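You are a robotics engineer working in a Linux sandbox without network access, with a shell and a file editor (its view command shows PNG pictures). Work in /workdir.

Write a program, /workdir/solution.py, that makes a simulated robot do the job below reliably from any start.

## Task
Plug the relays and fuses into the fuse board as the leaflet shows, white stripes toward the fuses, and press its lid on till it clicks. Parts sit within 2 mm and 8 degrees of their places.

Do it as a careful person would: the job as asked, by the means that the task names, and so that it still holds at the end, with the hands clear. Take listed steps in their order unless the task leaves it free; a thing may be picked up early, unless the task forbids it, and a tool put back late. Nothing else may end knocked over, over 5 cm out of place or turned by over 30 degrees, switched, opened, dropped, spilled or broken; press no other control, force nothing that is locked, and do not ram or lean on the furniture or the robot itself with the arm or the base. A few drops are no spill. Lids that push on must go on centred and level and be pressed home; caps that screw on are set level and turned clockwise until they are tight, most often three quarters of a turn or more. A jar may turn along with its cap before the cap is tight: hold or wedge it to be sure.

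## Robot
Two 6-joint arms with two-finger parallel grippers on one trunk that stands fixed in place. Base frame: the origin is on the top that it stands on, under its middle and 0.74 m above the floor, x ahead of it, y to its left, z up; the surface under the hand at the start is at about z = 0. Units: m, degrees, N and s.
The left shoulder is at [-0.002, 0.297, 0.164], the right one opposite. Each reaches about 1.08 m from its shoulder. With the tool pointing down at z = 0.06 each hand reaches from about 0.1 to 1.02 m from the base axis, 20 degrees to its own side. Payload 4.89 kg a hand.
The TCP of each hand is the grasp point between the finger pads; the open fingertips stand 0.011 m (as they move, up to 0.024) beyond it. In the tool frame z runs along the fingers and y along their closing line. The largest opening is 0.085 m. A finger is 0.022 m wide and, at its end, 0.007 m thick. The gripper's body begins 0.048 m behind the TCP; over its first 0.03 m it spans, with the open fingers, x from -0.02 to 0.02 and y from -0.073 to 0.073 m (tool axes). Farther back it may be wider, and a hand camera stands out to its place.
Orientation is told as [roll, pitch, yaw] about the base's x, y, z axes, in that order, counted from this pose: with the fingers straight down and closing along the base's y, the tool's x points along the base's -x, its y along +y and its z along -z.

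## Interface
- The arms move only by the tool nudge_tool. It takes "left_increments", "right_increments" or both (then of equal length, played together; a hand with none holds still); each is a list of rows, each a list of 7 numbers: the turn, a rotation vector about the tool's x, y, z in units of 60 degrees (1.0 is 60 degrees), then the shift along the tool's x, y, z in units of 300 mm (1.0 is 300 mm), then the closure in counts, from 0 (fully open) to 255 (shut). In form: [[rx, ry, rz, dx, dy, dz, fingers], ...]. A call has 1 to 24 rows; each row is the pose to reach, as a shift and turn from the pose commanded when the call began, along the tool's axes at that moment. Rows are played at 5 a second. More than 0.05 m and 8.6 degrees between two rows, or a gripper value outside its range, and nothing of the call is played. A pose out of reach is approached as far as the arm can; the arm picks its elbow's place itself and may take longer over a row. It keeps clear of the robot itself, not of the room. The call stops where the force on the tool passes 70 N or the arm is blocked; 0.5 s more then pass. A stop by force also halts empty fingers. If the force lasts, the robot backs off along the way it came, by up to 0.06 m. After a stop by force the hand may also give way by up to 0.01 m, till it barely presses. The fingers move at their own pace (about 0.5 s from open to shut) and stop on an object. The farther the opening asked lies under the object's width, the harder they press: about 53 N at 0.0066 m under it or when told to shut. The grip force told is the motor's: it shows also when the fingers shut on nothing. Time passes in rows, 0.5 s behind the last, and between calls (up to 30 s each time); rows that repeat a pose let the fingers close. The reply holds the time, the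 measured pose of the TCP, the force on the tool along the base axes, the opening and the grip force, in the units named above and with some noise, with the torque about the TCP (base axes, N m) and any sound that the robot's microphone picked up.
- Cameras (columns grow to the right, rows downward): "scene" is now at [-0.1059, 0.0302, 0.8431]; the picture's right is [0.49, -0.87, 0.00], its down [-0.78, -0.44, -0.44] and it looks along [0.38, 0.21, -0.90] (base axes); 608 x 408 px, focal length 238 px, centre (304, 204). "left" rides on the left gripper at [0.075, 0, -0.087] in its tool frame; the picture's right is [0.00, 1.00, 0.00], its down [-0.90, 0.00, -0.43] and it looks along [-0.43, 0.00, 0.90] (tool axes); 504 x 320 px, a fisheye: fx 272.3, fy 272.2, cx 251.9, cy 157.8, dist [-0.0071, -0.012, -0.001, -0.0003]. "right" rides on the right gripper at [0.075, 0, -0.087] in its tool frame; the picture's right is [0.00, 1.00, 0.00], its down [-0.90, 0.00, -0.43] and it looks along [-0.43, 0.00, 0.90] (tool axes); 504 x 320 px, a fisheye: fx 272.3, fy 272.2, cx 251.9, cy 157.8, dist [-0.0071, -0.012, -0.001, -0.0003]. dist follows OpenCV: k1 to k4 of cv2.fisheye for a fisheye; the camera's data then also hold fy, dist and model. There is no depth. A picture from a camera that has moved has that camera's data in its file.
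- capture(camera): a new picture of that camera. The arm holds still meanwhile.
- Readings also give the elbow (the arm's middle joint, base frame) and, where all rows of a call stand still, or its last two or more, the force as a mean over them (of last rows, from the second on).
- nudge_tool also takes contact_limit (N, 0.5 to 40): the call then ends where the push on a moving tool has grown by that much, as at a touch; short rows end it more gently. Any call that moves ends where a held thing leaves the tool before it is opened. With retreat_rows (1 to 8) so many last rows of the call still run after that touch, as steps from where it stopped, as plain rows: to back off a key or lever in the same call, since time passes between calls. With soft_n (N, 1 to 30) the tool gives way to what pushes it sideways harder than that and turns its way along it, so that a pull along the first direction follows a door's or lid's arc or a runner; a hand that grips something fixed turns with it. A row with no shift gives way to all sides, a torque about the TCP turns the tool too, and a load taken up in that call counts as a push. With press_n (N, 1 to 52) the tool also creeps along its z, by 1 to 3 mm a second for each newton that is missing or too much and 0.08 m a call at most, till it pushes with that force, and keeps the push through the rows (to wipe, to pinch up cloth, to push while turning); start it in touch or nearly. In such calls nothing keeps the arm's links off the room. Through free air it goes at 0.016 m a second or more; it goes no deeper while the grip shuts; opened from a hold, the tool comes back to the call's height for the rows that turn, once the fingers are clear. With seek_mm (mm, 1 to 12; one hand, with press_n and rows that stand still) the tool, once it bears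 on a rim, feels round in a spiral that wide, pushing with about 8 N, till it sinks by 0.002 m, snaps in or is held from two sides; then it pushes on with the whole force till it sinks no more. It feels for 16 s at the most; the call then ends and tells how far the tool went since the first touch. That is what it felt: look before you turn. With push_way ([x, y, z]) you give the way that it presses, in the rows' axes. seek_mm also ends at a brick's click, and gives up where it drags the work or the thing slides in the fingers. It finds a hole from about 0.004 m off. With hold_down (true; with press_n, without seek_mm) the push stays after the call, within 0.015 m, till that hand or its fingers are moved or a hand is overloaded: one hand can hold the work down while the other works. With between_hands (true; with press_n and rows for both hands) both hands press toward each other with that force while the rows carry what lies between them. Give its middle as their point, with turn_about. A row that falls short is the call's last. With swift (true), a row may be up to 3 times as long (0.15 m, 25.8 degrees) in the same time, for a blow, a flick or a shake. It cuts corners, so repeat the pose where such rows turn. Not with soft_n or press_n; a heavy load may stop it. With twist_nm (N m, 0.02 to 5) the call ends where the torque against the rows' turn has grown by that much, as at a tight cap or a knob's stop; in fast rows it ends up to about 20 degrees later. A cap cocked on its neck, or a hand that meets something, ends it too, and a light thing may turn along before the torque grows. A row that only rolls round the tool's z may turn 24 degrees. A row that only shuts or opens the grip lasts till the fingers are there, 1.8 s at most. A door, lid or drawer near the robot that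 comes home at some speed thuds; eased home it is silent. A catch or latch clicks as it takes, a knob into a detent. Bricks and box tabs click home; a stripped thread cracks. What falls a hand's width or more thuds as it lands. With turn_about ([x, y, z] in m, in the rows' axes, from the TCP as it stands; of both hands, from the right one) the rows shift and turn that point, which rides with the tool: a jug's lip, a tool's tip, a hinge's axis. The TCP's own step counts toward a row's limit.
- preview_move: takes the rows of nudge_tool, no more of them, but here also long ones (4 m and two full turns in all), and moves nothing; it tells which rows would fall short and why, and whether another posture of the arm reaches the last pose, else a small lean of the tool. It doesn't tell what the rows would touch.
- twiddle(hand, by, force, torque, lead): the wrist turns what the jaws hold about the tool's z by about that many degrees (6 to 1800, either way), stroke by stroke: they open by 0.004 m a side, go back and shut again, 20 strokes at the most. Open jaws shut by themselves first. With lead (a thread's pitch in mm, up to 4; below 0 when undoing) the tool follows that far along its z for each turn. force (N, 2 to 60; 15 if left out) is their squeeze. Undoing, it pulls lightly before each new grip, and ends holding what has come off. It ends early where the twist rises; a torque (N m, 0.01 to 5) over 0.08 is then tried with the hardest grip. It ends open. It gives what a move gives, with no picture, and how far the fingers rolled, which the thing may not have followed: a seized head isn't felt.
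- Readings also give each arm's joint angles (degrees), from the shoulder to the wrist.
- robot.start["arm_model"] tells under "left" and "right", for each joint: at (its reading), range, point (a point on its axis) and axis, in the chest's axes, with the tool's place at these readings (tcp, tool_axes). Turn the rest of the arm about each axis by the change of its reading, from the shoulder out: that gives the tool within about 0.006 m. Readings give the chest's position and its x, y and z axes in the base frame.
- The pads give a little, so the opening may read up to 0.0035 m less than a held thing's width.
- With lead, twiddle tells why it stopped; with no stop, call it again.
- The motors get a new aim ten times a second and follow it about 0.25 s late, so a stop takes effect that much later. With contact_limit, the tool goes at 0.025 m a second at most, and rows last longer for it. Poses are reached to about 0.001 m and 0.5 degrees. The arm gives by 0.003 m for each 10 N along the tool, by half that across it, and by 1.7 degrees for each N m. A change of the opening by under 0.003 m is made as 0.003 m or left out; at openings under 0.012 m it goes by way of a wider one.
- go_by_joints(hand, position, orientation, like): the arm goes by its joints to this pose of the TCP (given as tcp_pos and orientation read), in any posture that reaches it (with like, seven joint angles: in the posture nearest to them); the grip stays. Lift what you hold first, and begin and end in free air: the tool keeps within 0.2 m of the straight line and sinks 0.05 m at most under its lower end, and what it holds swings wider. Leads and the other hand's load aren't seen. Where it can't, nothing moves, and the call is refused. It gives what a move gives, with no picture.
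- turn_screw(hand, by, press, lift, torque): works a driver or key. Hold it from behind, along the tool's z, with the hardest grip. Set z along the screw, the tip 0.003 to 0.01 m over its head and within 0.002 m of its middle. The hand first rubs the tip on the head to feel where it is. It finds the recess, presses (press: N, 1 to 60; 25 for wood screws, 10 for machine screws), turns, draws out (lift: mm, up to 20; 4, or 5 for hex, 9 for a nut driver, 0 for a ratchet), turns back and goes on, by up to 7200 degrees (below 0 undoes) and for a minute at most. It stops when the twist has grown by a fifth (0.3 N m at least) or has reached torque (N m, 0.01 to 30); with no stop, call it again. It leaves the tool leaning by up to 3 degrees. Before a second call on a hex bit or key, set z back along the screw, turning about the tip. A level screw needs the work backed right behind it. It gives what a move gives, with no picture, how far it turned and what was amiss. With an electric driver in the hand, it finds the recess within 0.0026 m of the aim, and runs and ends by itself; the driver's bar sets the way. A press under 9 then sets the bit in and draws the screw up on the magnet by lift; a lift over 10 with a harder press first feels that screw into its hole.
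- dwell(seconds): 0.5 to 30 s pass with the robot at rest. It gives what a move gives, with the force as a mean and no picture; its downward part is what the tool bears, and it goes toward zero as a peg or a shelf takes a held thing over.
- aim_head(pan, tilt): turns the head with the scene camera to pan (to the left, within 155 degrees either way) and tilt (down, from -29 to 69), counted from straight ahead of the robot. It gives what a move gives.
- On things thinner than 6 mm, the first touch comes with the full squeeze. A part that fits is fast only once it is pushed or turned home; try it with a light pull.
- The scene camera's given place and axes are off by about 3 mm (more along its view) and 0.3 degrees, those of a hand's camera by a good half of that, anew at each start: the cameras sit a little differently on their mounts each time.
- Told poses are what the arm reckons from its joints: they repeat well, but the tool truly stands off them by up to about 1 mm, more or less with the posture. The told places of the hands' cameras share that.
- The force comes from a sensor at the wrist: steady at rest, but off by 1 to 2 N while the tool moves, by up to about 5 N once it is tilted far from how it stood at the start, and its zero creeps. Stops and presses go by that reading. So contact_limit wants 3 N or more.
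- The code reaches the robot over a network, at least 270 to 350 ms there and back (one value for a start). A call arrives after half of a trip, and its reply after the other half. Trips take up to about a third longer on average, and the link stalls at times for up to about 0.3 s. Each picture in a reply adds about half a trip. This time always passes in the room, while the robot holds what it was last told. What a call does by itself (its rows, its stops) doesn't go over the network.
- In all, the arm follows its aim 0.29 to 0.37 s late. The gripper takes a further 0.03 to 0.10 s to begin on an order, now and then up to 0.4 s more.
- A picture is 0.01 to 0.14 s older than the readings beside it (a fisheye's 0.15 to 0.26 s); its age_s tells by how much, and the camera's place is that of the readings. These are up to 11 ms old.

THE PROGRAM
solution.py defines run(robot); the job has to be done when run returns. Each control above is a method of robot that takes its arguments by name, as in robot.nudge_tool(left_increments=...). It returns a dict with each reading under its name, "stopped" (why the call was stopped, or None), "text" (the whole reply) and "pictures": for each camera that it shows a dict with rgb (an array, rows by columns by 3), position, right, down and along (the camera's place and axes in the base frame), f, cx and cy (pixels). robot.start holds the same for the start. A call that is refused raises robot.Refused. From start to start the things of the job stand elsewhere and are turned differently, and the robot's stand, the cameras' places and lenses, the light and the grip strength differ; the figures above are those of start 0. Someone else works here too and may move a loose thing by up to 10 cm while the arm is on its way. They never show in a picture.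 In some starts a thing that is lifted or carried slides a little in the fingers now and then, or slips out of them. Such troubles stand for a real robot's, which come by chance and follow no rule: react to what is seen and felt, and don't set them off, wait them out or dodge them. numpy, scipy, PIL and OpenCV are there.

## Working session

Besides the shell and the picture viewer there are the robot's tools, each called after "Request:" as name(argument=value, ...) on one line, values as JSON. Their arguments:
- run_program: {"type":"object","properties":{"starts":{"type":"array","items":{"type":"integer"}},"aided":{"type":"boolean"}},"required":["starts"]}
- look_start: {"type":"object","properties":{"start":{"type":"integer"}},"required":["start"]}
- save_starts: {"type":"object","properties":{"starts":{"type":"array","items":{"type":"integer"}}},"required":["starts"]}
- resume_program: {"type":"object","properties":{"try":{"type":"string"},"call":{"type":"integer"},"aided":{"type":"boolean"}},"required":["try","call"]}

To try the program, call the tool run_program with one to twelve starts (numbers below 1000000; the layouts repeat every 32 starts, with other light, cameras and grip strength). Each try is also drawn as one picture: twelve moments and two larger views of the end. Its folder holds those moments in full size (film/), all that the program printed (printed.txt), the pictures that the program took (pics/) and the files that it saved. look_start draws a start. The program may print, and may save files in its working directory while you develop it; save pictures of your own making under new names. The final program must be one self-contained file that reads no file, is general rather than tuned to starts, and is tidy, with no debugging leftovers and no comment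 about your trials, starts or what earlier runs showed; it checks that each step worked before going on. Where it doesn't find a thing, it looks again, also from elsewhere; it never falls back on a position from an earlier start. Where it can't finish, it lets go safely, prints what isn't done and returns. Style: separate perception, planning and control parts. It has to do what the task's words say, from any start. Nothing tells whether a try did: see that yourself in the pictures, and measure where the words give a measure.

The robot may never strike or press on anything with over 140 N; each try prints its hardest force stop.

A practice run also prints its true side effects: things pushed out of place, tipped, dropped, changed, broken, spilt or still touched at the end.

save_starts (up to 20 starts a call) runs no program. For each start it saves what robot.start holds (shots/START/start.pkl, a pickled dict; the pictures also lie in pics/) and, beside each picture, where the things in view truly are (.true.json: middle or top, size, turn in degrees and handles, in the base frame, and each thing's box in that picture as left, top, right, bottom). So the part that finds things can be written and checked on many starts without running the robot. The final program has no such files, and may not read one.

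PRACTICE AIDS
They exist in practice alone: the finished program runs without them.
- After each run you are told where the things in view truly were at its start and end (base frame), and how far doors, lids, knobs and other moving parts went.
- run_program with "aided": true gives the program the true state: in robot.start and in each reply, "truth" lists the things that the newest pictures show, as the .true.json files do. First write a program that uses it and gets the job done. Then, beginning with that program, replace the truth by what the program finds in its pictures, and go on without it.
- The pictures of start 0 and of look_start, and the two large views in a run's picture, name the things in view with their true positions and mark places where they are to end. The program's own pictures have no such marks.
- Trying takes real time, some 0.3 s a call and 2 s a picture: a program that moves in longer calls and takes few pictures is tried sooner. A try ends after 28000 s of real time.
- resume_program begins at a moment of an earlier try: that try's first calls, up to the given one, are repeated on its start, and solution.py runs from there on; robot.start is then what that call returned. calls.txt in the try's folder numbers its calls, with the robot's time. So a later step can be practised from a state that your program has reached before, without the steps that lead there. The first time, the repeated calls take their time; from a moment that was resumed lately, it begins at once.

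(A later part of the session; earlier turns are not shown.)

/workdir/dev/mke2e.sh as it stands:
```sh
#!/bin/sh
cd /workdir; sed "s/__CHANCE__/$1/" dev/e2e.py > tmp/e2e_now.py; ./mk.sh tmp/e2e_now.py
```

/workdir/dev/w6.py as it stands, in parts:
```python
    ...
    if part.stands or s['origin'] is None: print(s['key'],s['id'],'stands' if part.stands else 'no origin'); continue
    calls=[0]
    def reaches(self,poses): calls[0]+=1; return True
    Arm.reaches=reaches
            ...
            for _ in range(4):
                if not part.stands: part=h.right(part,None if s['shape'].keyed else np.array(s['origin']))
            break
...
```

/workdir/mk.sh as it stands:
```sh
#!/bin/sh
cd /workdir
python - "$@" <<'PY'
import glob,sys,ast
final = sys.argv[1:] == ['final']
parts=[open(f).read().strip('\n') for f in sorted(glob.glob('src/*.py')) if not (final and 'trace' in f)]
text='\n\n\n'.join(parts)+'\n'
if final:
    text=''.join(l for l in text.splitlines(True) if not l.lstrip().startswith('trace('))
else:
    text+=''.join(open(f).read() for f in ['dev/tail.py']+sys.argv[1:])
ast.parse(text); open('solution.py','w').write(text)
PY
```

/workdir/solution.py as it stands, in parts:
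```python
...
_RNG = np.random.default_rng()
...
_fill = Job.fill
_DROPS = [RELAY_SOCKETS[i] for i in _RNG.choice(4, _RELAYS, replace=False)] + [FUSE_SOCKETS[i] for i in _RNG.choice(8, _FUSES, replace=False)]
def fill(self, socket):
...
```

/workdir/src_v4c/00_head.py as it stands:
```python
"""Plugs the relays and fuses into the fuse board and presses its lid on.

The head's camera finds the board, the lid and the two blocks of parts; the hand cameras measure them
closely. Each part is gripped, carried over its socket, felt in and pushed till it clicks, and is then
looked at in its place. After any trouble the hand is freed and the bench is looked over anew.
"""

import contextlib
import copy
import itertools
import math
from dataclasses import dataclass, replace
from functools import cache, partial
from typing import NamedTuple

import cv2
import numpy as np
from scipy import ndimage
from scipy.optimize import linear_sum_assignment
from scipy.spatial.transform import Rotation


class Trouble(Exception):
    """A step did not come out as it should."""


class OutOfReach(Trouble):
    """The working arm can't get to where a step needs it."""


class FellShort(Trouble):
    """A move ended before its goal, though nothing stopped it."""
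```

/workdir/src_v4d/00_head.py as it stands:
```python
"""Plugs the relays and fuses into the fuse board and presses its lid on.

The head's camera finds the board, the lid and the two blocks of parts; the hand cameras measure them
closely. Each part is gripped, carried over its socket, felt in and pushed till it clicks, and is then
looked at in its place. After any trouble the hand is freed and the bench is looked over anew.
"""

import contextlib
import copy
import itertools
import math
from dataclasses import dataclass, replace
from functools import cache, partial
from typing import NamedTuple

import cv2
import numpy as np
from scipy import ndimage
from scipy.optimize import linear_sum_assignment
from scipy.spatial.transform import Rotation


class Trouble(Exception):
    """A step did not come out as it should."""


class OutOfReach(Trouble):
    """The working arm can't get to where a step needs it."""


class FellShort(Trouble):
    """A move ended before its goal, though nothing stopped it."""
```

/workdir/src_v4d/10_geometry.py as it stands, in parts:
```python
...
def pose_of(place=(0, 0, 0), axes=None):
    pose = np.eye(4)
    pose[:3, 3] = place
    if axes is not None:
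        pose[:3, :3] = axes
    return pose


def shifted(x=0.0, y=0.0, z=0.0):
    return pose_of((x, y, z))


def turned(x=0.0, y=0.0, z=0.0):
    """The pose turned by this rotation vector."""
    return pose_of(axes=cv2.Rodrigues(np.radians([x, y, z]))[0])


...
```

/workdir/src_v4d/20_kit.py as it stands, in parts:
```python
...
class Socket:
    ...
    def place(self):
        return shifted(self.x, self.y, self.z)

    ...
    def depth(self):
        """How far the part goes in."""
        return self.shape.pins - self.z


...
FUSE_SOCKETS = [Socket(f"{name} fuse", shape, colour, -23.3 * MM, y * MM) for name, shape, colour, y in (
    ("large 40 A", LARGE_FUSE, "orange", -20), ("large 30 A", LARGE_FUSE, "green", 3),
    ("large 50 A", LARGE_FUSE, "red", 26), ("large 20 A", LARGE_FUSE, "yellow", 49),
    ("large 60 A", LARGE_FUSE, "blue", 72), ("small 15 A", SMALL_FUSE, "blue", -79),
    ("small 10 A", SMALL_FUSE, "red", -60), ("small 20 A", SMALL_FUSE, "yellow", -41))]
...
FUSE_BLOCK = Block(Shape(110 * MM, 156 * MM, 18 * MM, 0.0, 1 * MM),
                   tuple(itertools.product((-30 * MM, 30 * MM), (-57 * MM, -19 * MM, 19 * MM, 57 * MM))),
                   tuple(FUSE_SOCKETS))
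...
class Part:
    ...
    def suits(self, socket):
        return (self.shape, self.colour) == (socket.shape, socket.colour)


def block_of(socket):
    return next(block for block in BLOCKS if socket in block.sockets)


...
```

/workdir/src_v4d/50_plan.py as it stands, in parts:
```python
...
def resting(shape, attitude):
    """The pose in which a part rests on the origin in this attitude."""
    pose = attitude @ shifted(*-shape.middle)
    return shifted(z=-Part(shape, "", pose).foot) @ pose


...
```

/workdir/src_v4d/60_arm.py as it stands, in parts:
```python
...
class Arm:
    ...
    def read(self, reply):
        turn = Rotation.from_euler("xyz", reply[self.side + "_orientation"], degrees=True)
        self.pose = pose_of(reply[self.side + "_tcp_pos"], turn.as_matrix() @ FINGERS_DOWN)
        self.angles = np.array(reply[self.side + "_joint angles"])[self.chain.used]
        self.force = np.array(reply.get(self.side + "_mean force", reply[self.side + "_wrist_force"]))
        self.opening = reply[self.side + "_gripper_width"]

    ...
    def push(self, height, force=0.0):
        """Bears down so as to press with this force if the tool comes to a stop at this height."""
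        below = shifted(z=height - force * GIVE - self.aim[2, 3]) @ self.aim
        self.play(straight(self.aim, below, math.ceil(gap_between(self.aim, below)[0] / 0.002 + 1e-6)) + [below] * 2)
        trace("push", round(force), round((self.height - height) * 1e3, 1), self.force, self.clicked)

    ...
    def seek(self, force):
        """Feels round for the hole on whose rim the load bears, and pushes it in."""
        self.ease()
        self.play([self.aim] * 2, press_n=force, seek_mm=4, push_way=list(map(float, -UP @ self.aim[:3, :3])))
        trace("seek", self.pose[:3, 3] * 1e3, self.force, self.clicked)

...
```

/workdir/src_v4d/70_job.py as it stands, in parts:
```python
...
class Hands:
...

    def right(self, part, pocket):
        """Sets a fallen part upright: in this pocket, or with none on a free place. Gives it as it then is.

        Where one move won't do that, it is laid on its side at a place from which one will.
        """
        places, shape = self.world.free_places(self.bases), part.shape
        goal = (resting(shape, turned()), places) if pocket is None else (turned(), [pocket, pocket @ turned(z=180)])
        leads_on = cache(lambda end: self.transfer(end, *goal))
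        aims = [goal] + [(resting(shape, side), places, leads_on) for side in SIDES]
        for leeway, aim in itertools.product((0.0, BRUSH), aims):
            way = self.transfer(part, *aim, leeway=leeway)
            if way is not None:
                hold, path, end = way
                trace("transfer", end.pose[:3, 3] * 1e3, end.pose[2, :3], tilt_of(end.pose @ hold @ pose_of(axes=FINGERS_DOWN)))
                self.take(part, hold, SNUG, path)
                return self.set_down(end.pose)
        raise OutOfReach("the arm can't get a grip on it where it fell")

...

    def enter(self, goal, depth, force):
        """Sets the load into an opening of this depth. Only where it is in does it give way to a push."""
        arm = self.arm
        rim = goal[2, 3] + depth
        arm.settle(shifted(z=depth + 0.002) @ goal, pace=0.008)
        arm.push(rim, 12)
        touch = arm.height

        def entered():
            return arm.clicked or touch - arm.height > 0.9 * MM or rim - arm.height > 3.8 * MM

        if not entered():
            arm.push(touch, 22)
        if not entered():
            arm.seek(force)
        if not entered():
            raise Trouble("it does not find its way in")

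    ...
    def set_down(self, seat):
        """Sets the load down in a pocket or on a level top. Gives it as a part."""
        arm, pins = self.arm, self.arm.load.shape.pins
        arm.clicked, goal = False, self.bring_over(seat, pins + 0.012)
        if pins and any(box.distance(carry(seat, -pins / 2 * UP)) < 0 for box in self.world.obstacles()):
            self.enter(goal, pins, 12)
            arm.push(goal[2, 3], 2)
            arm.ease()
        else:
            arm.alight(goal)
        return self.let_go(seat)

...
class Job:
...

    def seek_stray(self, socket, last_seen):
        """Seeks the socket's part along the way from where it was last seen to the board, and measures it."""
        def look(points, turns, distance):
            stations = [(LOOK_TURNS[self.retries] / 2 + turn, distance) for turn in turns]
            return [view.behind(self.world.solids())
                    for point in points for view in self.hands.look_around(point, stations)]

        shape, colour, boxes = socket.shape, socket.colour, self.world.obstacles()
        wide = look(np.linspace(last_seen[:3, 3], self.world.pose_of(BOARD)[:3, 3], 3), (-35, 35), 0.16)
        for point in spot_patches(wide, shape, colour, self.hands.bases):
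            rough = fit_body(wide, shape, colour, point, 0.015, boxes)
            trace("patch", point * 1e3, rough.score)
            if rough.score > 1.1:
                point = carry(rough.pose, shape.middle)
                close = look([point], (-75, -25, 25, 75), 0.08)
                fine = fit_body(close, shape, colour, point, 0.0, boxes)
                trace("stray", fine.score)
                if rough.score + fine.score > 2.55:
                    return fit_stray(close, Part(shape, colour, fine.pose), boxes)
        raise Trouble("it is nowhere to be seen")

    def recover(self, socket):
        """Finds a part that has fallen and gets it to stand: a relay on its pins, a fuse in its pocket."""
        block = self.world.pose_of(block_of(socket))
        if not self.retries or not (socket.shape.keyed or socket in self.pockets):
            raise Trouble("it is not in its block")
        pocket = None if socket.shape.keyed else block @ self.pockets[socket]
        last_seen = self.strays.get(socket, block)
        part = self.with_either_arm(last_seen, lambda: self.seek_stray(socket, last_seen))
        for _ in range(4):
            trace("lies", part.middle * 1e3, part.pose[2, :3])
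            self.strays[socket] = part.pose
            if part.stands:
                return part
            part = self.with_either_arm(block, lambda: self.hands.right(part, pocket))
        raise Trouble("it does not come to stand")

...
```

```bash
cd /workdir; python - <<'EOF'
p='src/70_job.py'; s=open(p).read()
def rep(a,b):
    global s
    assert s.count(a)==1,a
    s=s.replace(a,b)
rep('''    def right(self, part, pocket):
        """Sets a fallen part upright: in this pocket, or with none on a free place. Gives it as it then is.
''','''    def right(self, part, pockets):
        """Sets a fallen part upright: in one of the pockets, or with none on a free place. Gives it as it then is.
''')
rep('''        goal = (resting(shape, turned()), places) if pocket is None else (turned(), [pocket, pocket @ turned(z=180)])
''','''        seats = [pocket @ turned(z=half) for pocket in pockets for half in (0, 180)]
        goal = (turned(), seats) if seats else (resting(shape, turned()), places)
''')
rep('''        """Finds a part that has fallen and gets it to stand: a relay on its pins, a fuse in its pocket."""
        block = self.world.pose_of(block_of(socket))
        if not self.retries or not (socket.shape.keyed or socket in self.pockets):
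            raise Trouble("it is not in its block")
        pocket = None if socket.shape.keyed else block @ self.pockets[socket]
''','''        """Finds a part that has fallen and gets it to stand: a relay on its pins, a fuse in an emptied pocket."""
        block, pockets = self.world.pose_of(block_of(socket)), [] if socket.shape.keyed else self.emptied_pockets()
        if not self.retries or not (socket.shape.keyed or pockets):
            raise Trouble("it is not in its block")
''')
rep('self.hands.right(part, pocket))','self.hands.right(part, pockets))')
rep('''    def seek_stray(self, socket, last_seen):''','''    def emptied_pockets(self):
        """The pockets out of which fuses have gone, the nearest to the middle of the bench first."""
        gone = [socket for socket in FUSE_SOCKETS
                if socket in self.pockets and not any(part.suits(socket) for part in self.world.loose)]
        return sorted((self.world.poses[FUSE_BLOCK] @ self.pockets[socket] for socket in gone),
                      key=lambda pocket: abs(pocket[1, 3]))

    def seek_stray(self, socket, last_seen):''')
rep('''    def enter(self, goal, depth, force):
        """Sets the load into an opening of this depth. Only where it is in does it give way to a push."""
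''','''    def enter(self, goal, depth, force=None):
        """Sets the load into an opening of this depth, where it gives way to a push. With a force it feels for it."""
''')
rep('''        if not entered():
            arm.seek(force)''','''        if force and not entered():
            arm.seek(force)''')
rep('self.enter(goal, pins, 12)','self.enter(goal, pins)')
open(p,'w').write(s)

p='src/00_head.py'; s=open(p).read()
rep('''looked at in its place. After any trouble the hand is freed and the bench is looked over anew.
''','''looked at in its place. After any trouble the hand is freed and the bench is looked over anew; a part
that has fallen is sought, set upright and taken again.
''')
open(p,'w').write(s)

p='dev/w6.py'; s=open(p).read()
rep('''part=h.right(part,None if s['shape'].keyed else np.array(s['origin']))''','''part=h.right(part,pockets)''')
rep('''    calls=[0]
''','''    calls=[0]; w=s['world']; pockets=[]
    if not s['shape'].keyed:
        pockets=[w.poses[FUSE_BLOCK]@shifted(*q,0.018) for q in FUSE_BLOCK.pockets]
        pockets=sorted([q for q in pockets if all(np.linalg.norm(q[:2,3]-o.pose[:2,3])>.01 for o in w.loose)],key=lambda q:abs(q[1,3]))
''')
open(p,'w').write(s)
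EOF
(time sh dev/two.sh dev/w6.py fuse) 2>&1 | cut -c1-230
```

```text
37_01 119:large orange fuse [0.187, -0.246, 0.022] 90 ['[ 141. -210.    4.] up [0. 1. 0.] tilt 0', 'pick 0z', '[ 197. -243.   18.] up [0. 0. 1.] tilt 45', 'pick 45x'] [6] 5 s
37_02 119:large yellow fuse [0.188, -0.025, 0.044] 90 ['left NO', 'right NO'] [12] 9 s
37_03 119:large blue fuse [0.158, -0.071, 0.044] 90 ['[  49. -210.    4.] up [ 0. -1.  0.] tilt 30', 'pick 30x', '[ 257. -250.   18.] up [0. 0. 1.] tilt 45', 'pick 45x'] [6] 2 s
37_04 119:small red fuse [0.229, -0.22, 0.021] 90 ['[  54. -210.    3.] up [ 0. -1.  0.] tilt 0', 'pick 0x', '[ 201. -206.   18.] up [0. 0. 1.] tilt 30', 'pick 60x'] [6] 1 s
37_05 119:small yellow fuse [0.176, -0.127, 0.005] 83 ['[ 235. -267.   21.] up [ 0. -1.  0.] tilt 15', 'pick 6z', '[ 206. -206.   18.] up [0. 0. 1.] tilt 30', 'pick 60x'] [6] 2 s
37_07 120:large orange fuse [0.168, -0.231, 0.022] 90 ['[ 348. -202.    4.] up [0. 1. 0.] tilt 15', 'pick 15z', '[ 143. -241.   18.] up [0. 0. 1.] tilt 30', 'pick 60x'] [6] 3 s
37_08 120:large green fuse [0.22, -0.236, 0.028] 111 ['[ 340. -199.    4.] up [0. 1. 0.] tilt 15', 'pick 31x', '[ 229. -286.   18.] up [0. 0. 1.] tilt 45', 'pick 45x'] [6] 1 s
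37_09 120:large yellow fuse [0.267, -0.229, 0.004] 90 ['[ 200. -215.   18.] up [0. 0. 1.] tilt 45', 'pick 45x'] [2] 0 s
37_10 120:large blue fuse [0.132, -0.325, 0.004] 90 ['[  49. -210.    4.] up [0. 1. 0.] tilt 15', 'pick 15x', '[ 215. -253.   18.] up [0. 0. 1.] tilt 45', 'pick 45x'] [8] 3 s
37_11 120:small blue fuse [0.206, -0.169, 0.009] 180 ['[ 340. -146.   10.] up [-1.  0.  0.] tilt 45', 'pick 45y', '[ 271. -232.   18.] up [0. 0. 1.] tilt 45', 'pick 45y'] [6] 7 s
37_15 121:large yellow fuse [0.157, -0.055, 0.044] 90 ['[ 121. -191.   18.] up [0. 0. 1.] tilt 60', 'pick 34x'] [2] 1 s
37_16 121:small yellow fuse [0.316, -0.136, 0.003] 90 ['[  94. -220.   21.] up [ 0. -1.  0.] tilt 0', 'pick 0x', '[ 135. -227.   18.] up [0. 0. 1.] tilt 30', 'pick 60x'] [6] 2 s
37_18 122:large green fuse [0.171, -0.145, 0.004] 90 ['[  49. -210.    4.] up [0. 1. 0.] tilt 0', 'pick 0z', '[ 250. -280.   18.] up [0. 0. 1.] tilt 45', 'pick 45x'] [6] 1 s
37_19 122:large red fuse [0.135, -0.14, 0.005] 79 ['[  71. -210.    4.] up [ 0. -1.  0.] tilt 45', 'pick 45x', '[ 154. -195.   18.] up [0. 0. 1.] tilt 60', 'pick 30x'] [6] 1 s
37_20 122:large yellow fuse [0.291, -0.062, 0.01] 90 ['[122. 218.   4.] up [0. 1. 0.] tilt 60', 'pick 36z', '[ 250. -280.   18.] up [0. 0. 1.] tilt 45', 'pick 45x'] [6] 2 s
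37_21 122:large blue fuse [0.211, -0.129, 0.007] 90 ['[  52. -202.    4.] up [0. 1. 0.] tilt 30', 'pick 19z', '[ 154. -194.   18.] up [0. 0. 1.] tilt 60', 'pick 30x'] [6] 2 s
37_22 122:small blue fuse [0.25, -0.138, 0.003] 90 ['[ 49. 129.  21.] up [ 0. -1.  0.] tilt 0', 'pick 0x', '[ 210. -174.   18.] up [0. 0. 1.] tilt 30', 'pick 60x'] [6] 1 s
38_01 123:large green fuse [0.156, -0.246, 0.024] 71 ['[ 351. -280.    4.] up [ 0. -1.  0.] tilt 15', 'pick 6x', '[ 158. -265.   18.] up [0. 0. 1.] tilt 45', 'pick 45x'] [6] 2 s
38_04 125:large green fuse [0.069, -0.237, 0.022] 90 ['[257. 230.  48.] up [ 0. -1.  0.] tilt 0', 'pick 0x', '[   9. -161.   18.] up [0. 0. 1.] tilt 30', 'pick 60x'] [6] 11 s
38_05 126:large orange fuse [0.173, -0.255, 0.022] 90 ['[  49. -210.    4.] up [ 0. -1.  0.] tilt 0', 'pick 0x', '[ 170. -260.   18.] up [0. 0. 1.] tilt 45', 'pick 45x'] [6] 2 s
38_06 127:small blue fuse [0.215, -0.19, 0.021] 90 ['[  54. -210.    3.] up [0. 1. 0.] tilt 0', 'pick 0x', '[ 209. -174.   18.] up [0. 0. 1.] tilt 30', 'pick 60x'] [6] 1 s
38_07 128:small yellow fuse [0.091, -0.165, 0.027] 180 ['[ 266. -214.   10.] up [1. 0. 0.] tilt 45', 'pick 45y', '[  70. -152.   18.] up [0. 0. 1.] tilt 60', 'pick 30y'] [6] 4 s
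38_11 132:large blue fuse [0.099, -0.095, 0.004] 90 ['[ 281. -280.    4.] up [0. 1. 0.] tilt 0', 'pick 0x', '[  51. -126.   18.] up [0. 0. 1.] tilt 45', 'pick 45x'] [6] 4 s
39_01 135:large yellow fuse [0.053, -0.163, 0.022] 90 ['[ 270. -291.    4.] up [ 0. -1.  0.] tilt 0', 'pick 0z', '[  94. -134.   18.] up [0. 0. 1.] tilt 60', 'pick 30x'] [6] 2 s
39_02 136:small blue fuse [0.306, -0.21, 0.003] 90 ['[  54. -210.    3.] up [ 0. -1.  0.] tilt 0', 'pick 0z', '[ 207. -210.   18.] up [0. 0. 1.] tilt 30', 'pick 60x'] [6] 2 s
39_05 138:large green fuse [0.268, -0.124, 0.004] 90 ['[ 201. -271.   18.] up [0. 0. 1.] tilt 45', 'pick 45x'] [2] 0 s
39_07 139:small red fuse [0.155, -0.134, 0.003] 90 ['[  54. -210.    3.] up [ 0. -1.  0.] tilt 30', 'pick 30x', '[ 168. -196.   18.] up [0. 0. 1.] tilt 30', 'pick 60x'] [6] 1 s
39_09 140:large orange fuse [0.084, 0.015, 0.004] 90 ['left NO', 'right NO'] [0] 4 s
39_16 146:small blue fuse [0.257, -0.094, 0.003] 90 ['[  54. -210.    3.] up [0. 1. 0.] tilt 0', 'pick 0x', '[ 189. -206.   18.] up [0. 0. 1.] tilt 30', 'pick 60x'] [6] 1 s
41_01 147:small red fuse [0.104, -0.19, 0.021] 90 ['[ 196. -206.    3.] up [ 0. -1.  0.] tilt 0', 'pick 0x', '[  87. -220.   18.] up [0. 0. 1.] tilt 30', 'pick 60x'] [6] 2 s
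41_02 148:large green fuse [0.17, -0.291, 0.022] 90 ['[ 164. -309.   18.] up [0. 0. 1.] tilt 45', 'pick 45x'] [2] 0 s
41_04 149:small yellow fuse [0.145, -0.257, 0.021] 90 ['[ 174. -169.   18.] up [0. 0. 1.] tilt 30', 'pick 60x'] [2] 0 s
41_08 151:small blue fuse [0.312, -0.237, 0.003] 90 ['[  54. -210.    3.] up [ 0. -1.  0.] tilt 0', 'pick 0x', '[ 200. -206.   18.] up [0. 0. 1.] tilt 30', 'pick 60x'] [6] 1 s
41_10 152:large orange fuse [0.165, -0.234, 0.033] 90 ['[ 142. -241.   18.] up [0. 0. 1.] tilt 60', 'pick 30y'] [2] 0 s
41_14 155:large blue fuse [0.166, -0.063, 0.044] 90 ['[ 348. -202.    4.] up [ 0. -1.  0.] tilt 0', 'pick 0z', '[ 153. -303.   18.] up [0. 0. 1.] tilt 45', 'pick 45x'] [6] 2 s
41_16 156:small red fuse [0.175, -0.142, 0.003] 90 ['[  54. -210.    3.] up [ 0. -1.  0.] tilt 0', 'pick 0x', '[ 225. -199.   18.] up [0. 0. 1.] tilt 30', 'pick 60x'] [6] 1 s
41_18 157:small red fuse [0.329, -0.125, 0.003] 90 ['[251. 234.  47.] up [ 0. -1.  0.] tilt 15', 'pick 15z', '[  60. -112.   18.] up [0. 0. 1.] tilt 30', 'pick 60x'] [6] 3 s
41_20 158:small yellow fuse [0.216, -0.22, 0.021] 90 ['[  54. -210.    3.] up [0. 1. 0.] tilt 15', 'pick 5x', '[ 173. -222.   18.] up [0. 0. 1.] tilt 30', 'pick 60x'] [6] 1 s
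a03 113:large orange fuse [0.029, -0.176, 0.033] 90 ['[  34. -179.   18.] up [-0. -0.  1.] tilt 60', 'pick 30y'] [2] 0 s
a05 113:large red fuse [0.01, -0.093, 0.004] 90 ['[ 281. -280.    4.] up [0. 1. 0.] tilt 30', 'pick 30x', '[  13. -147.   18.] up [0. 0. 1.] tilt 45', 'pick 45x'] [6] 2 s
a07 113:large blue fuse [0.082, -0.067, 0.004] 90 ['[ 270. -291.    4.] up [ 0. -1.  0.] tilt 0', 'pick 0z', '[  84. -146.   18.] up [-0. -0.  1.] tilt 60', 'pick 30x'] [6] 1 s
a12 114:large orange fuse [0.176, -0.238, 0.022] 90 ['[  49. -210.    4.] up [ 0. -1.  0.] tilt 0', 'pick 0x', '[ 181. -243.   18.] up [-0.  0.  1.] tilt 45', 'pick 45x'] [6] 2 s
a23 115:large green fuse [0.059, -0.075, 0.004] 90 ['[ 192. -202.    4.] up [ 0. -1.  0.] tilt 15', 'pick 15z', '[  88. -295.   18.] up [-0.  0.  1.] tilt 30', 'pick 60x'] [6] 9 s
a24 115:large red fuse [0.058, -0.183, 0.033] 90 ['[  27. -182.   18.] up [-0.  0.  1.] tilt 45', 'pick 45y'] [2] 0 s
a25 115:small red fuse [0.189, -0.19, 0.003] 90 ['[ 196. -206.    3.] up [ 0. -1.  0.] tilt 0', 'pick 0x', '[  88. -220.   18.] up [0. 0. 1.] tilt 30', 'pick 60x'] [6] 2 s
a26 115:small yellow fuse [0.123, -0.142, 0.003] 90 ['[ 196. -206.    3.] up [0. 1. 0.] tilt 45', 'pick 45x', '[  88. -220.   18.] up [-0. -0.  1.] tilt 30', 'pick 60x'] [6] 2 s
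a31 116:large red fuse [0.09, 0.011, 0.004] 90 ['left NO', 'right NO'] [0] 4 s
a32 116:large yellow fuse [0.297, -0.158, 0.017] 180 ['[ 36. 189.  22.] up [0. 1. 0.] tilt 45', 'pick 45x', '[ 165. -309.   18.] up [ 0. -0.  1.] tilt 45', 'pick 45x'] [6] 2 s
a33 116:large blue fuse [-0.004, -0.089, 0.004] 90 ['[ 146. -181.   18.] up [ 0. -0.  1.] tilt 45', 'pick 45x'] [2] 0 s
a34 116:small blue fuse [0.261, -0.228, 0.009] 180 ['[ 40. 189.  21.] up [0. 1. 0.] tilt 60', 'pick 30x', '[ 146. -181.   18.] up [ 0. -0.  1.] tilt 30', 'pick 60x'] [6] 1 s
a35 116:small red fuse [0.107, -0.296, 0.021] 90 ['[ 40. 189.  21.] up [0. 1. 0.] tilt 15', 'pick 15x', '[ 146. -181.   18.] up [ 0. -0.  1.] tilt 30', 'pick 60x'] [6] 1 s
a42 118:large red fuse [0.035, -0.079, 0.004] 90 ['[104. 124.  22.] up [ 0. -1.  0.] tilt 30', 'pick 30x', '[  11. -164.   18.] up [-0. -0.  1.] tilt 45', 'pick 45x'] [6] 3 s
a46 118:small yellow fuse [0.161, -0.184, 0.003] 90 ['[ 66. 210.   3.] up [ 0. -1.  0.] tilt 30', 'pick 30z', '[  11. -164.   18.] up [-0. -0.  1.] tilt 30', 'pick 60x'] [6] 2 s

real	1m3.428s
user	2m3.175s
sys	0m0.782s
```

```bash
cd /workdir; cat dev/e2erep.sh; sh dev/mke2e.sh "0, 0"; python - <<'EOF'
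s=open('solution.py').read()
import re
a=s.index('_DROPS = ['); b=s.index('\n',a)
s=s[:a]+'_DROPS = [FUSE_SOCKETS[_RNG.integers(0, 5)], FUSE_SOCKETS[_RNG.integers(5, 8)]]'+s[b:]
open('solution.py','w').write(s)
EOF
python -c "import ast;ast.parse(open('/workdir/solution.py').read())"; cp -r src src_v4e
```

```text
#!/bin/sh
cd /workdir/runs
for d in $1*; do echo "== $d"; grep -E "INJECT|TROUBLE|SEATED.* [1-9]$|lies|transfer|REPLY|Traceback|Error|^real" $d/trace.txt | grep -v -E "TROUBLE injected|REPLY .* None" | cut -c1-${2:-150}; done
```

Request:
run_program(starts=[159,160,161,162,163,164,165,166,167,168], aided=true)

```text
start 159: the program ran to its end; ended at 1312 s after 776 calls; force stops 1, the hardest at 70 N; side effects: none; picture: runs/042_start159/film.png
truly, at the start (base frame, m): large blue fuse middle [0.193, -0.271, 0.022], turned -61.0 degrees; large yellow fuse middle [0.227, -0.208, 0.022], turned -61.0 degrees; large red fuse middle [0.156, -0.204, 0.022], turned -61.0 degrees; large green fuse middle [0.264, -0.274, 0.022], turned -61.0 degrees; large orange fuse middle [0.175, -0.238, 0.022], turned -61.0 degrees; small yellow fuse middle [0.246, -0.241, 0.021], turned -61.0 degrees; small red fuse middle [0.212, -0.304, 0.021], turned -61.0 degrees; small blue fuse middle [0.208, -0.175, 0.021], turned -61.0 degrees; black relay middle [0.079, 0.204, 0.026], turned -59.0 degrees; grey relay middle [0.1, 0.286, 0.026], turned -59.0 degrees; green relay middle [0.049, 0.255, 0.026], turned -59.0 degrees; black relay middle [0.131, 0.235, 0.026], turned -59.0 degrees; clear lid middle [0.263, 0.254, 0.032], turned -100.0 degrees; fuse board leaflet middle [0.504, -0.025, 0.133], turned -93.0 degrees
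truly, at the end (base frame, m): large blue fuse middle [0.157, 0.072, 0.044], turned -90.0 degrees; large yellow fuse middle [0.157, 0.049, 0.045], turned -90.0 degrees; large red fuse middle [0.157, 0.026, 0.045], turned -90.0 degrees; large green fuse middle [0.157, 0.003, 0.045], turned -90.0 degrees; large orange fuse middle [0.157, -0.02, 0.044], turned -90.0 degrees; small yellow fuse middle [0.157, -0.041, 0.043], turned -90.0 degrees; small red fuse middle [0.157, -0.06, 0.043], turned -90.0 degrees; black relay middle [0.207, 0.066, 0.048], turned -90.0 degrees; grey relay middle [0.207, 0.022, 0.048], turned -90.0 degrees; green relay middle [0.207, -0.022, 0.048], turned -90.0 degrees; black relay middle [0.207, -0.066, 0.048], turned -90.0 degrees; clear lid middle [0.263, 0.254, 0.032], turned -100.0 degrees
Not done: the small 15 A fuse (the arm can't get a grip on it where it fell).
Not done: the lid (parts are missing under it).

start 160: the program ran to its end; ended at 971 s after 539 calls; force stops 0; side effects: none; picture: runs/042_start160/film.png
truly, at the start (base frame, m): large blue fuse middle [0.055, -0.226, 0.022], turned -101.0 degrees; large orange fuse middle [0.062, -0.189, 0.022], turned -101.0 degrees; black relay middle [0.007, 0.144, 0.026], turned -112.0 degrees; grey relay middle [0.085, 0.178, 0.026], turned -112.0 degrees; green relay middle [0.03, 0.2, 0.026], turned -112.0 degrees; black relay middle [0.063, 0.122, 0.026], turned -112.0 degrees; clear lid middle [0.227, 0.295, 0.032], turned -69.0 degrees; fuse board leaflet middle [0.484, -0.039, 0.133], turned -84.0 degrees
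truly, at the end (base frame, m): large blue fuse middle [0.157, 0.072, 0.045], turned -90.0 degrees; large yellow fuse middle [0.157, 0.049, 0.045], turned -90.0 degrees; large red fuse middle [0.157, 0.026, 0.045], turned -90.0 degrees; large green fuse middle [0.157, 0.003, 0.044], turned -90.0 degrees; large orange fuse middle [0.157, -0.02, 0.044], turned -90.0 degrees; small yellow fuse middle [0.157, -0.041, 0.043], turned 90.0 degrees; small red fuse middle [0.157, -0.06, 0.043], turned -90.0 degrees; small blue fuse middle [0.157, -0.079, 0.043], turned -90.0 degrees; black relay middle [0.207, 0.066, 0.048], turned -90.0 degrees; grey relay middle [0.207, 0.022, 0.048], turned -90.0 degrees; green relay middle [0.207, -0.022, 0.048], turned -90.0 degrees; black relay middle [0.207, -0.066, 0.048], turned -90.0 degrees; clear lid middle [0.18, 0.0, 0.064], turned -90.0 degrees

start 161: the program ran to its end; ended at 1556 s after 803 calls; force stops 0; side effects: none; picture: runs/042_start161/film.png
truly, at the start (base frame, m): large blue fuse middle [0.207, -0.232, 0.022], turned -83.0 degrees; large yellow fuse middle [0.262, -0.187, 0.022], turned -83.0 degrees; large red fuse middle [0.198, -0.157, 0.022], turned -83.0 degrees; large green fuse middle [0.272, -0.262, 0.022], turned -83.0 degrees; large orange fuse middle [0.202, -0.194, 0.022], turned -83.0 degrees; small yellow fuse middle [0.267, -0.224, 0.021], turned -83.0 degrees; small red fuse middle [0.212, -0.27, 0.021], turned -83.0 degrees; small blue fuse middle [0.257, -0.149, 0.021], turned -83.0 degrees; black relay middle [0.01, 0.169, 0.026], turned -87.0 degrees; grey relay middle [0.067, 0.232, 0.026], turned -87.0 degrees; green relay middle [0.007, 0.229, 0.026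], turned -87.0 degrees; black relay middle [0.07, 0.172, 0.026], turned -87.0 degrees; clear lid middle [0.212, 0.261, 0.032], turned -68.0 degrees; fuse board leaflet middle [0.463, -0.025, 0.133], turned -103.0 degrees; fuse block middle [0.235, -0.209, 0.009], turned -83.0 degrees
truly, at the end (base frame, m): large blue fuse middle [0.206, -0.234, 0.022], turned -83.0 degrees; large yellow fuse middle [0.157, 0.049, 0.045], turned -90.0 degrees; large red fuse middle [0.157, 0.026, 0.044], turned -90.0 degrees; large green fuse middle [0.157, 0.003, 0.045], turned -90.0 degrees; large orange fuse middle [0.157, -0.02, 0.045], turned -90.0 degrees; small blue fuse middle [0.157, -0.079, 0.043], turned -90.0 degrees; black relay middle [0.207, 0.066, 0.048], turned -90.0 degrees; grey relay middle [0.245, -0.224, 0.032], turned -80.0 degrees; green relay middle [0.207, -0.022, 0.048], turned -90.0 degrees; black relay middle [0.207, -0.066, 0.048], turned -90.0 degrees; clear lid middle [0.213, 0.262, 0.032], turned -67.0 degrees; fuse block middle [0.234, -0.212, 0.009], turned -83.0 degrees; fuse board leaflet middle [0.463, -0.025, 0.133], turned -103.0 degrees; relay block middle [0.039, 0.2, 0.009], turned -87.0 degrees
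Not done: the FAN relay (stopped in row 3 (left hand): the force on the tool changed by as much as was asked; the commanded pose now lies on the row's line, as far along as the tool got).
Not done: the large 60 A fuse (stopped in row 1 (left hand): the force on the tool changed by as much as was asked; the commanded pose now lies on the row's line, as far along as the tool got).
t.name}", self.fill, socket) for socket in sockets]
               ~~~~~~~~~~~~^^^^^^^^^^^^^^^^^^^^^^^^^^^^^^^^^^^^^^^^^
  File "solution.py", line 1884, in attempt
    step(*arguments)
    ~~~~^^^^^^^^^^^^
  File "solution.py", line 1976, in fill
    raise SystemError('enough')
SystemError: enough

start 162: the program ran to its end; ended at 921 s after 535 calls; force stops 0; side effects: none; picture: runs/042_start162/film.png
truly, at the start (base frame, m): large blue fuse middle [0.012, -0.172, 0.022], turned -100.0 degrees; large yellow fuse middle [0.078, -0.145, 0.022], turned -100.0 degrees; large green fuse middle [0.065, -0.22, 0.022], turned -100.0 degrees; large orange fuse middle [0.019, -0.135, 0.022], turned -100.0 degrees; small yellow fuse middle [0.072, -0.182, 0.021], turned -100.0 degrees; small blue fuse middle [0.084, -0.107, 0.021], turned -100.0 degrees; black relay middle [0.078, 0.106, 0.026], turned -88.0 degrees; grey relay middle [0.136, 0.168, 0.026], turned -88.0 degrees; green relay middle [0.076, 0.166, 0.026], turned -88.0 degrees; black relay middle [0.138, 0.108, 0.026], turned -88.0 degrees; clear lid middle [0.334, 0.184, 0.032], turned -93.0 degrees; fuse board leaflet middle [0.407, -0.148, 0.133], turned -94.0 degrees
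truly, at the end (base frame, m): large blue fuse middle [0.157, 0.022, 0.044], turned -90.0 degrees; large yellow fuse middle [0.157, -0.001, 0.045], turned -90.0 degrees; large red fuse middle [0.157, -0.024, 0.044], turned -90.0 degrees; large green fuse middle [0.157, -0.047, 0.044], turned -90.0 degrees; large orange fuse middle [0.157, -0.07, 0.045], turned -90.0 degrees; small yellow fuse middle [0.157, -0.091, 0.043], turned -90.0 degrees; small red fuse middle [0.157, -0.11, 0.043], turned 90.0 degrees; small blue fuse middle [0.157, -0.129, 0.043], turned -90.0 degrees; black relay middle [0.207, 0.016, 0.048], turned -90.0 degrees; grey relay middle [0.207, -0.028, 0.048], turned -90.0 degrees; green relay middle [0.207, -0.072, 0.048], turned -90.0 degrees; black relay middle [0.207, -0.116, 0.048], turned -90.0 degrees; clear lid middle [0.18, -0.05, 0.064], turned -90.0 degrees

start 163: the program ran to its end; ended at 823 s after 468 calls; force stops 0; side effects: none; picture: runs/042_start163/film.png
truly, at the start (base frame, m): large blue fuse middle [0.226, -0.232, 0.022], turned -73.0 degrees; large yellow fuse middle [0.272, -0.179, 0.022], turned -73.0 degrees; large red fuse middle [0.204, -0.16, 0.022], turned -73.0 degrees; large green fuse middle [0.294, -0.251, 0.022], turned -73.0 degrees; large orange fuse middle [0.215, -0.196, 0.022], turned -73.0 degrees; small yellow fuse middle [0.283, -0.215, 0.021], turned -73.0 degrees; small red fuse middle [0.237, -0.269, 0.021], turned -73.0 degrees; small blue fuse middle [0.261, -0.142, 0.021], turned -73.0 degrees; black relay middle [0.007, 0.2, 0.026], turned -97.0 degrees; grey relay middle [0.074, 0.252, 0.026], turned -97.0 degrees; green relay middle [0.014, 0.26, 0.026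], turned -97.0 degrees; black relay middle [0.066, 0.193, 0.026], turned -97.0 degrees; clear lid middle [0.231, 0.229, 0.032], turned -88.0 degrees; fuse board leaflet middle [0.466, 0.042, 0.133], turned -85.0 degrees; fuse block middle [0.249, -0.206, 0.009], turned -73.0 degrees
truly, at the end (base frame, m): large blue fuse middle [0.157, 0.072, 0.045], turned -90.0 degrees; large yellow fuse middle [0.157, 0.049, 0.045], turned -90.0 degrees; large red fuse middle [0.157, 0.026, 0.044], turned -90.0 degrees; large green fuse middle [0.157, 0.003, 0.045], turned -90.0 degrees; large orange fuse middle [0.157, -0.02, 0.045], turned 90.0 degrees; small yellow fuse middle [0.157, -0.041, 0.043], turned -90.0 degrees; small red fuse middle [0.157, -0.06, 0.043], turned -90.0 degrees; small blue fuse middle [0.157, -0.079, 0.043], turned -90.0 degrees; black relay middle [0.207, 0.066, 0.048], turned -90.0 degrees; grey relay middle [0.207, 0.022, 0.048], turned -90.0 degrees; green relay middle [0.207, -0.022, 0.048], turned -90.0 degrees; black relay middle [0.207, -0.066, 0.048], turned -90.0 degrees; clear lid middle [0.18, 0.0, 0.064], turned -90.0 degrees

start 164: the program ran to its end; ended at 1064 s after 644 calls; force stops 0; side effects: none; picture: runs/042_start164/film.png
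truly, at the start (base frame, m): large blue fuse middle [0.026, -0.198, 0.022], turned -108.0 degrees; large yellow fuse middle [0.095, -0.181, 0.022], turned -108.0 degrees; large red fuse middle [0.05, -0.126, 0.022], turned -108.0 degrees; large green fuse middle [0.071, -0.253, 0.022], turned -108.0 degrees; large orange fuse middle [0.038, -0.162, 0.022], turned -108.0 degrees; small yellow fuse middle [0.083, -0.217, 0.021], turned -108.0 degrees; small blue fuse middle [0.107, -0.145, 0.021], turned -108.0 degrees; black relay middle [0.047, 0.125, 0.026], turned -86.0 degrees; grey relay middle [0.102, 0.189, 0.026], turned -86.0 degrees; green relay middle [0.042, 0.185, 0.026], turned -86.0 degrees; black relay middle [0.107, 0.129, 0.026], turned -86.0 degrees; clear lid middle [0.286, 0.224, 0.032], turned -97.0 degrees; fuse board leaflet middle [0.501, -0.096, 0.133], turned -82.0 degrees
truly, at the end (base frame, m): large blue fuse middle [0.157, 0.072, 0.044], turned -90.0 degrees; large yellow fuse middle [0.041, -0.324, 0.004], turned 75.0 degrees; large red fuse middle [0.157, 0.026, 0.044], turned -90.0 degrees; large green fuse middle [0.157, 0.003, 0.044], turned -90.0 degrees; large orange fuse middle [0.157, -0.02, 0.044], turned -90.0 degrees; small yellow fuse middle [0.157, -0.041, 0.043], turned -90.0 degrees; small red fuse middle [0.157, -0.06, 0.043], turned 90.0 degrees; small blue fuse middle [0.157, -0.079, 0.043], turned -90.0 degrees; black relay middle [0.207, 0.066, 0.048], turned -90.0 degrees; grey relay middle [0.207, 0.022, 0.048], turned -90.0 degrees; green relay middle [0.207, -0.022, 0.048], turned -90.0 degrees; black relay middle [0.207, -0.066, 0.048], turned -90.0 degrees; clear lid middle [0.286, 0.224, 0.032],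 turned -97.0 degrees
Not done: the large 20 A fuse (the left arm fell short).
Not done: the lid (parts are missing under it).

start 165: the program ran to its end; ended at 842 s after 442 calls; force stops 0; side effects: none; picture: runs/042_start165/film.png
truly, at the start (base frame, m): large blue fuse middle [0.043, -0.202, 0.022], turned -127.0 degrees; large yellow fuse middle [0.114, -0.208, 0.022], turned -127.0 degrees; large red fuse middle [0.09, -0.142, 0.022], turned -127.0 degrees; large green fuse middle [0.068, -0.269, 0.022], turned -127.0 degrees; large orange fuse middle [0.066, -0.172, 0.022], turned -127.0 degrees; small blue fuse middle [0.137, -0.178, 0.021], turned -127.0 degrees; black relay middle [0.017, 0.198, 0.026], turned -113.0 degrees; grey relay middle [0.096, 0.23, 0.026], turned -113.0 degrees; green relay middle [0.04, 0.253, 0.026], turned -113.0 degrees; black relay middle [0.072, 0.174, 0.026], turned -113.0 degrees; clear lid middle [0.228, 0.231, 0.032], turned -89.0 degrees; fuse board leaflet middle [0.457, 0.031, 0.133], turned -100.0 degrees; fuse block middle [0.079, -0.205, 0.009], turned -127.0 degrees
truly, at the end (base frame, m): large blue fuse middle [0.157, 0.072, 0.044], turned -90.0 degrees; large yellow fuse middle [0.157, 0.049, 0.044], turned 90.0 degrees; large red fuse middle [0.157, 0.026, 0.045], turned -90.0 degrees; large green fuse middle [0.157, 0.003, 0.045], turned -90.0 degrees; large orange fuse middle [0.157, -0.02, 0.045], turned -90.0 degrees; small yellow fuse middle [0.157, -0.041, 0.043], turned -90.0 degrees; small red fuse middle [0.157, -0.06, 0.043], turned -90.0 degrees; small blue fuse middle [0.157, -0.079, 0.043], turned -90.0 degrees; black relay middle [0.207, 0.066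, 0.048], turned -90.0 degrees; grey relay middle [0.207, 0.022, 0.048], turned -90.0 degrees; green relay middle [0.207, -0.022, 0.048], turned -90.0 degrees; black relay middle [0.207, -0.066, 0.048], turned -90.0 degrees; clear lid middle [0.18, 0.0, 0.064], turned -90.0 degrees

start 166: the program ran to its end; ended at 1278 s after 721 calls; force stops 0; side effects: none; picture: runs/042_start166/film.png
truly, at the start (base frame, m): large blue fuse middle [0.018, -0.201, 0.022], turned -94.0 degrees; large yellow fuse middle [0.081, -0.167, 0.022], turned -94.0 degrees; large red fuse middle [0.023, -0.126, 0.022], turned -94.0 degrees; large green fuse middle [0.076, -0.243, 0.022], turned -94.0 degrees; large orange fuse middle [0.021, -0.164, 0.022], turned -94.0 degrees; small yellow fuse middle [0.078, -0.205, 0.021], turned -94.0 degrees; small red fuse middle [0.016, -0.239, 0.021], turned -94.0 degrees; small blue fuse middle [0.083, -0.129, 0.021], turned -94.0 degrees; black relay middle [0.008, 0.147, 0.026], turned -92.0 degrees; grey relay middle [0.07, 0.205, 0.026], turned -92.0 degrees; green relay middle [0.01, 0.207, 0.026], turned -92.0 degrees; black relay middle [0.068, 0.145, 0.026], turned -92.0 degrees; clear lid middle [0.238, 0.193, 0.032], turned -88.0 degrees; fuse board leaflet middle [0.433, -0.073, 0.133], turned -96.0 degrees
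truly, at the end (base frame, m): large blue fuse middle [0.157, 0.022, 0.044], turned -90.0 degrees; large yellow fuse middle [0.157, -0.001, 0.045], turned -90.0 degrees; large red fuse middle [0.157, -0.024, 0.045], turned -90.0 degrees; large green fuse middle [0.157, -0.047, 0.044], turned -90.0 degrees; large orange fuse middle [0.157, -0.07, 0.044], turned 90.0 degrees; small yellow fuse middle [0.106, -0.08, 0.003], turned 132.0 degrees; small red fuse middle [0.157, -0.11, 0.043], turned -90.0 degrees; small blue fuse middle [0.157, -0.129, 0.043], turned -90.0 degrees; black relay middle [0.207, 0.016, 0.048], turned -90.0 degrees; grey relay middle [0.207, -0.028, 0.048], turned -91.0 degrees; green relay middle [0.207, -0.072, 0.048], turned -90.0 degrees; black relay middle [0.207, -0.116, 0.048], turned -90.0 degrees; clear lid middle [0.236, 0.193, 0.032], turned -88.0 degrees
Not done: the small 20 A fuse (the fingers did not close on it).
Not done: the lid (parts are missing under it).

start 167: the program ran to its end; ended at 1348 s after 702 calls; force stops 0; side effects: fb fuse on the floor; picture: runs/042_start167/film.png
truly, at the start (base frame, m): large blue fuse middle [0.052, -0.191, 0.022], turned -69.0 degrees; large yellow fuse middle [0.094, -0.134, 0.022], turned -69.0 degrees; large red fuse middle [0.025, -0.12, 0.022], turned -69.0 degrees; large green fuse middle [0.121, -0.205, 0.022], turned -69.0 degrees; large orange fuse middle [0.038, -0.155, 0.022], turned -69.0 degrees; black relay middle [0.076, 0.198, 0.026], turned -56.0 degrees; grey relay middle [0.092, 0.281, 0.026], turned -56.0 degrees; green relay middle [0.042, 0.248, 0.026], turned -56.0 degrees; black relay middle [0.125, 0.232, 0.026], turned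 -56.0 degrees; clear lid middle [0.257, 0.259, 0.032], turned -95.0 degrees; fuse board leaflet middle [0.494, -0.093, 0.133], turned -90.0 degrees
truly, at the end (base frame, m): large blue fuse middle [0.157, 0.072, 0.044], turned -90.0 degrees; large yellow fuse middle [0.157, 0.049, 0.044], turned -90.0 degrees; large red fuse middle [0.157, 0.026, 0.044], turned -90.0 degrees; large green fuse middle [0.157, 0.003, 0.045], turned -90.0 degrees; large orange fuse middle [0.068, -0.021, 0.004], turned -6.0 degrees; small red fuse middle [0.157, -0.06, 0.043], turned -90.0 degrees; small blue fuse middle [0.157, -0.079, 0.043], turned -90.0 degrees; black relay middle [0.207, 0.066, 0.048], turned -90.0 degrees; grey relay middle [0.207, 0.022, 0.048], turned -90.0 degrees; green relay middle [0.207, -0.022, 0.048], turned -90.0 degrees; black relay middle [0.207, -0.066, 0.048], turned -90.0 degrees; clear lid middle [0.257, 0.259, 0.032], turned -95.0 degrees
Not done: the large 40 A fuse (it is nowhere to be seen).
Not done: the small 20 A fuse (it is nowhere to be seen).
Not done: the lid (parts are missing under it).

start 168: the program ran to its end; ended at 917 s after 489 calls; force stops 0; side effects: none; picture: runs/042_start168/film.png
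truly, at the start (base frame, m): large blue fuse middle [0.173, -0.278, 0.022], turned -117.0 degrees; large yellow fuse middle [0.244, -0.271, 0.022], turned -117.0 degrees; large red fuse middle [0.207, -0.21, 0.022], turned -117.0 degrees; large green fuse middle [0.21, -0.339, 0.022], turned -117.0 degrees; large orange fuse middle [0.19, -0.244, 0.022], turned -117.0 degrees; small yellow fuse middle [0.227, -0.305, 0.021], turned -117.0 degrees; small red fuse middle [0.156, -0.312, 0.021], turned -117.0 degrees; small blue fuse middle [0.261, -0.237, 0.021], turned -117.0 degrees; black relay middle [0.044, 0.185, 0.026], turned -97.0 degrees; grey relay middle [0.112, 0.237, 0.026], turned -97.0 degrees; green relay middle [0.052, 0.245, 0.026], turned -97.0 degrees; black relay middle [0.104, 0.177, 0.026], turned -97.0 degrees; clear lid middle [0.298, 0.249, 0.032], turned -86.0 degrees; fuse board leaflet middle [0.426, -0.097, 0.133], turned -89.0 degrees; fuse block middle [0.208, -0.275, 0.009], turned -117.0 degrees
truly, at the end (base frame, m): large blue fuse middle [0.157, 0.072, 0.044], turned -90.0 degrees; large yellow fuse middle [0.157, 0.049, 0.045], turned 90.0 degrees; large red fuse middle [0.157, 0.026, 0.045], turned -90.0 degrees; large green fuse middle [0.157, 0.003, 0.045], turned -90.0 degrees; large orange fuse middle [0.157, -0.02, 0.044], turned -90.0 degrees; small yellow fuse middle [0.157, -0.041, 0.043], turned -90.0 degrees; small red fuse middle [0.157, -0.06, 0.043], turned -90.0 degrees; small blue fuse middle [0.157, -0.079, 0.043], turned -90.0 degrees; black relay middle [0.207, 0.066, 0.048], turned -90.0 degrees; grey relay middle [0.207, 0.022, 0.048], turned -90.0 degrees; green relay middle [0.207, -0.022, 0.048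], turned -90.0 degrees; black relay middle [0.207, -0.066, 0.048], turned -90.0 degrees; clear lid middle [0.18, 0.0, 0.064], turned -90.0 degrees
```

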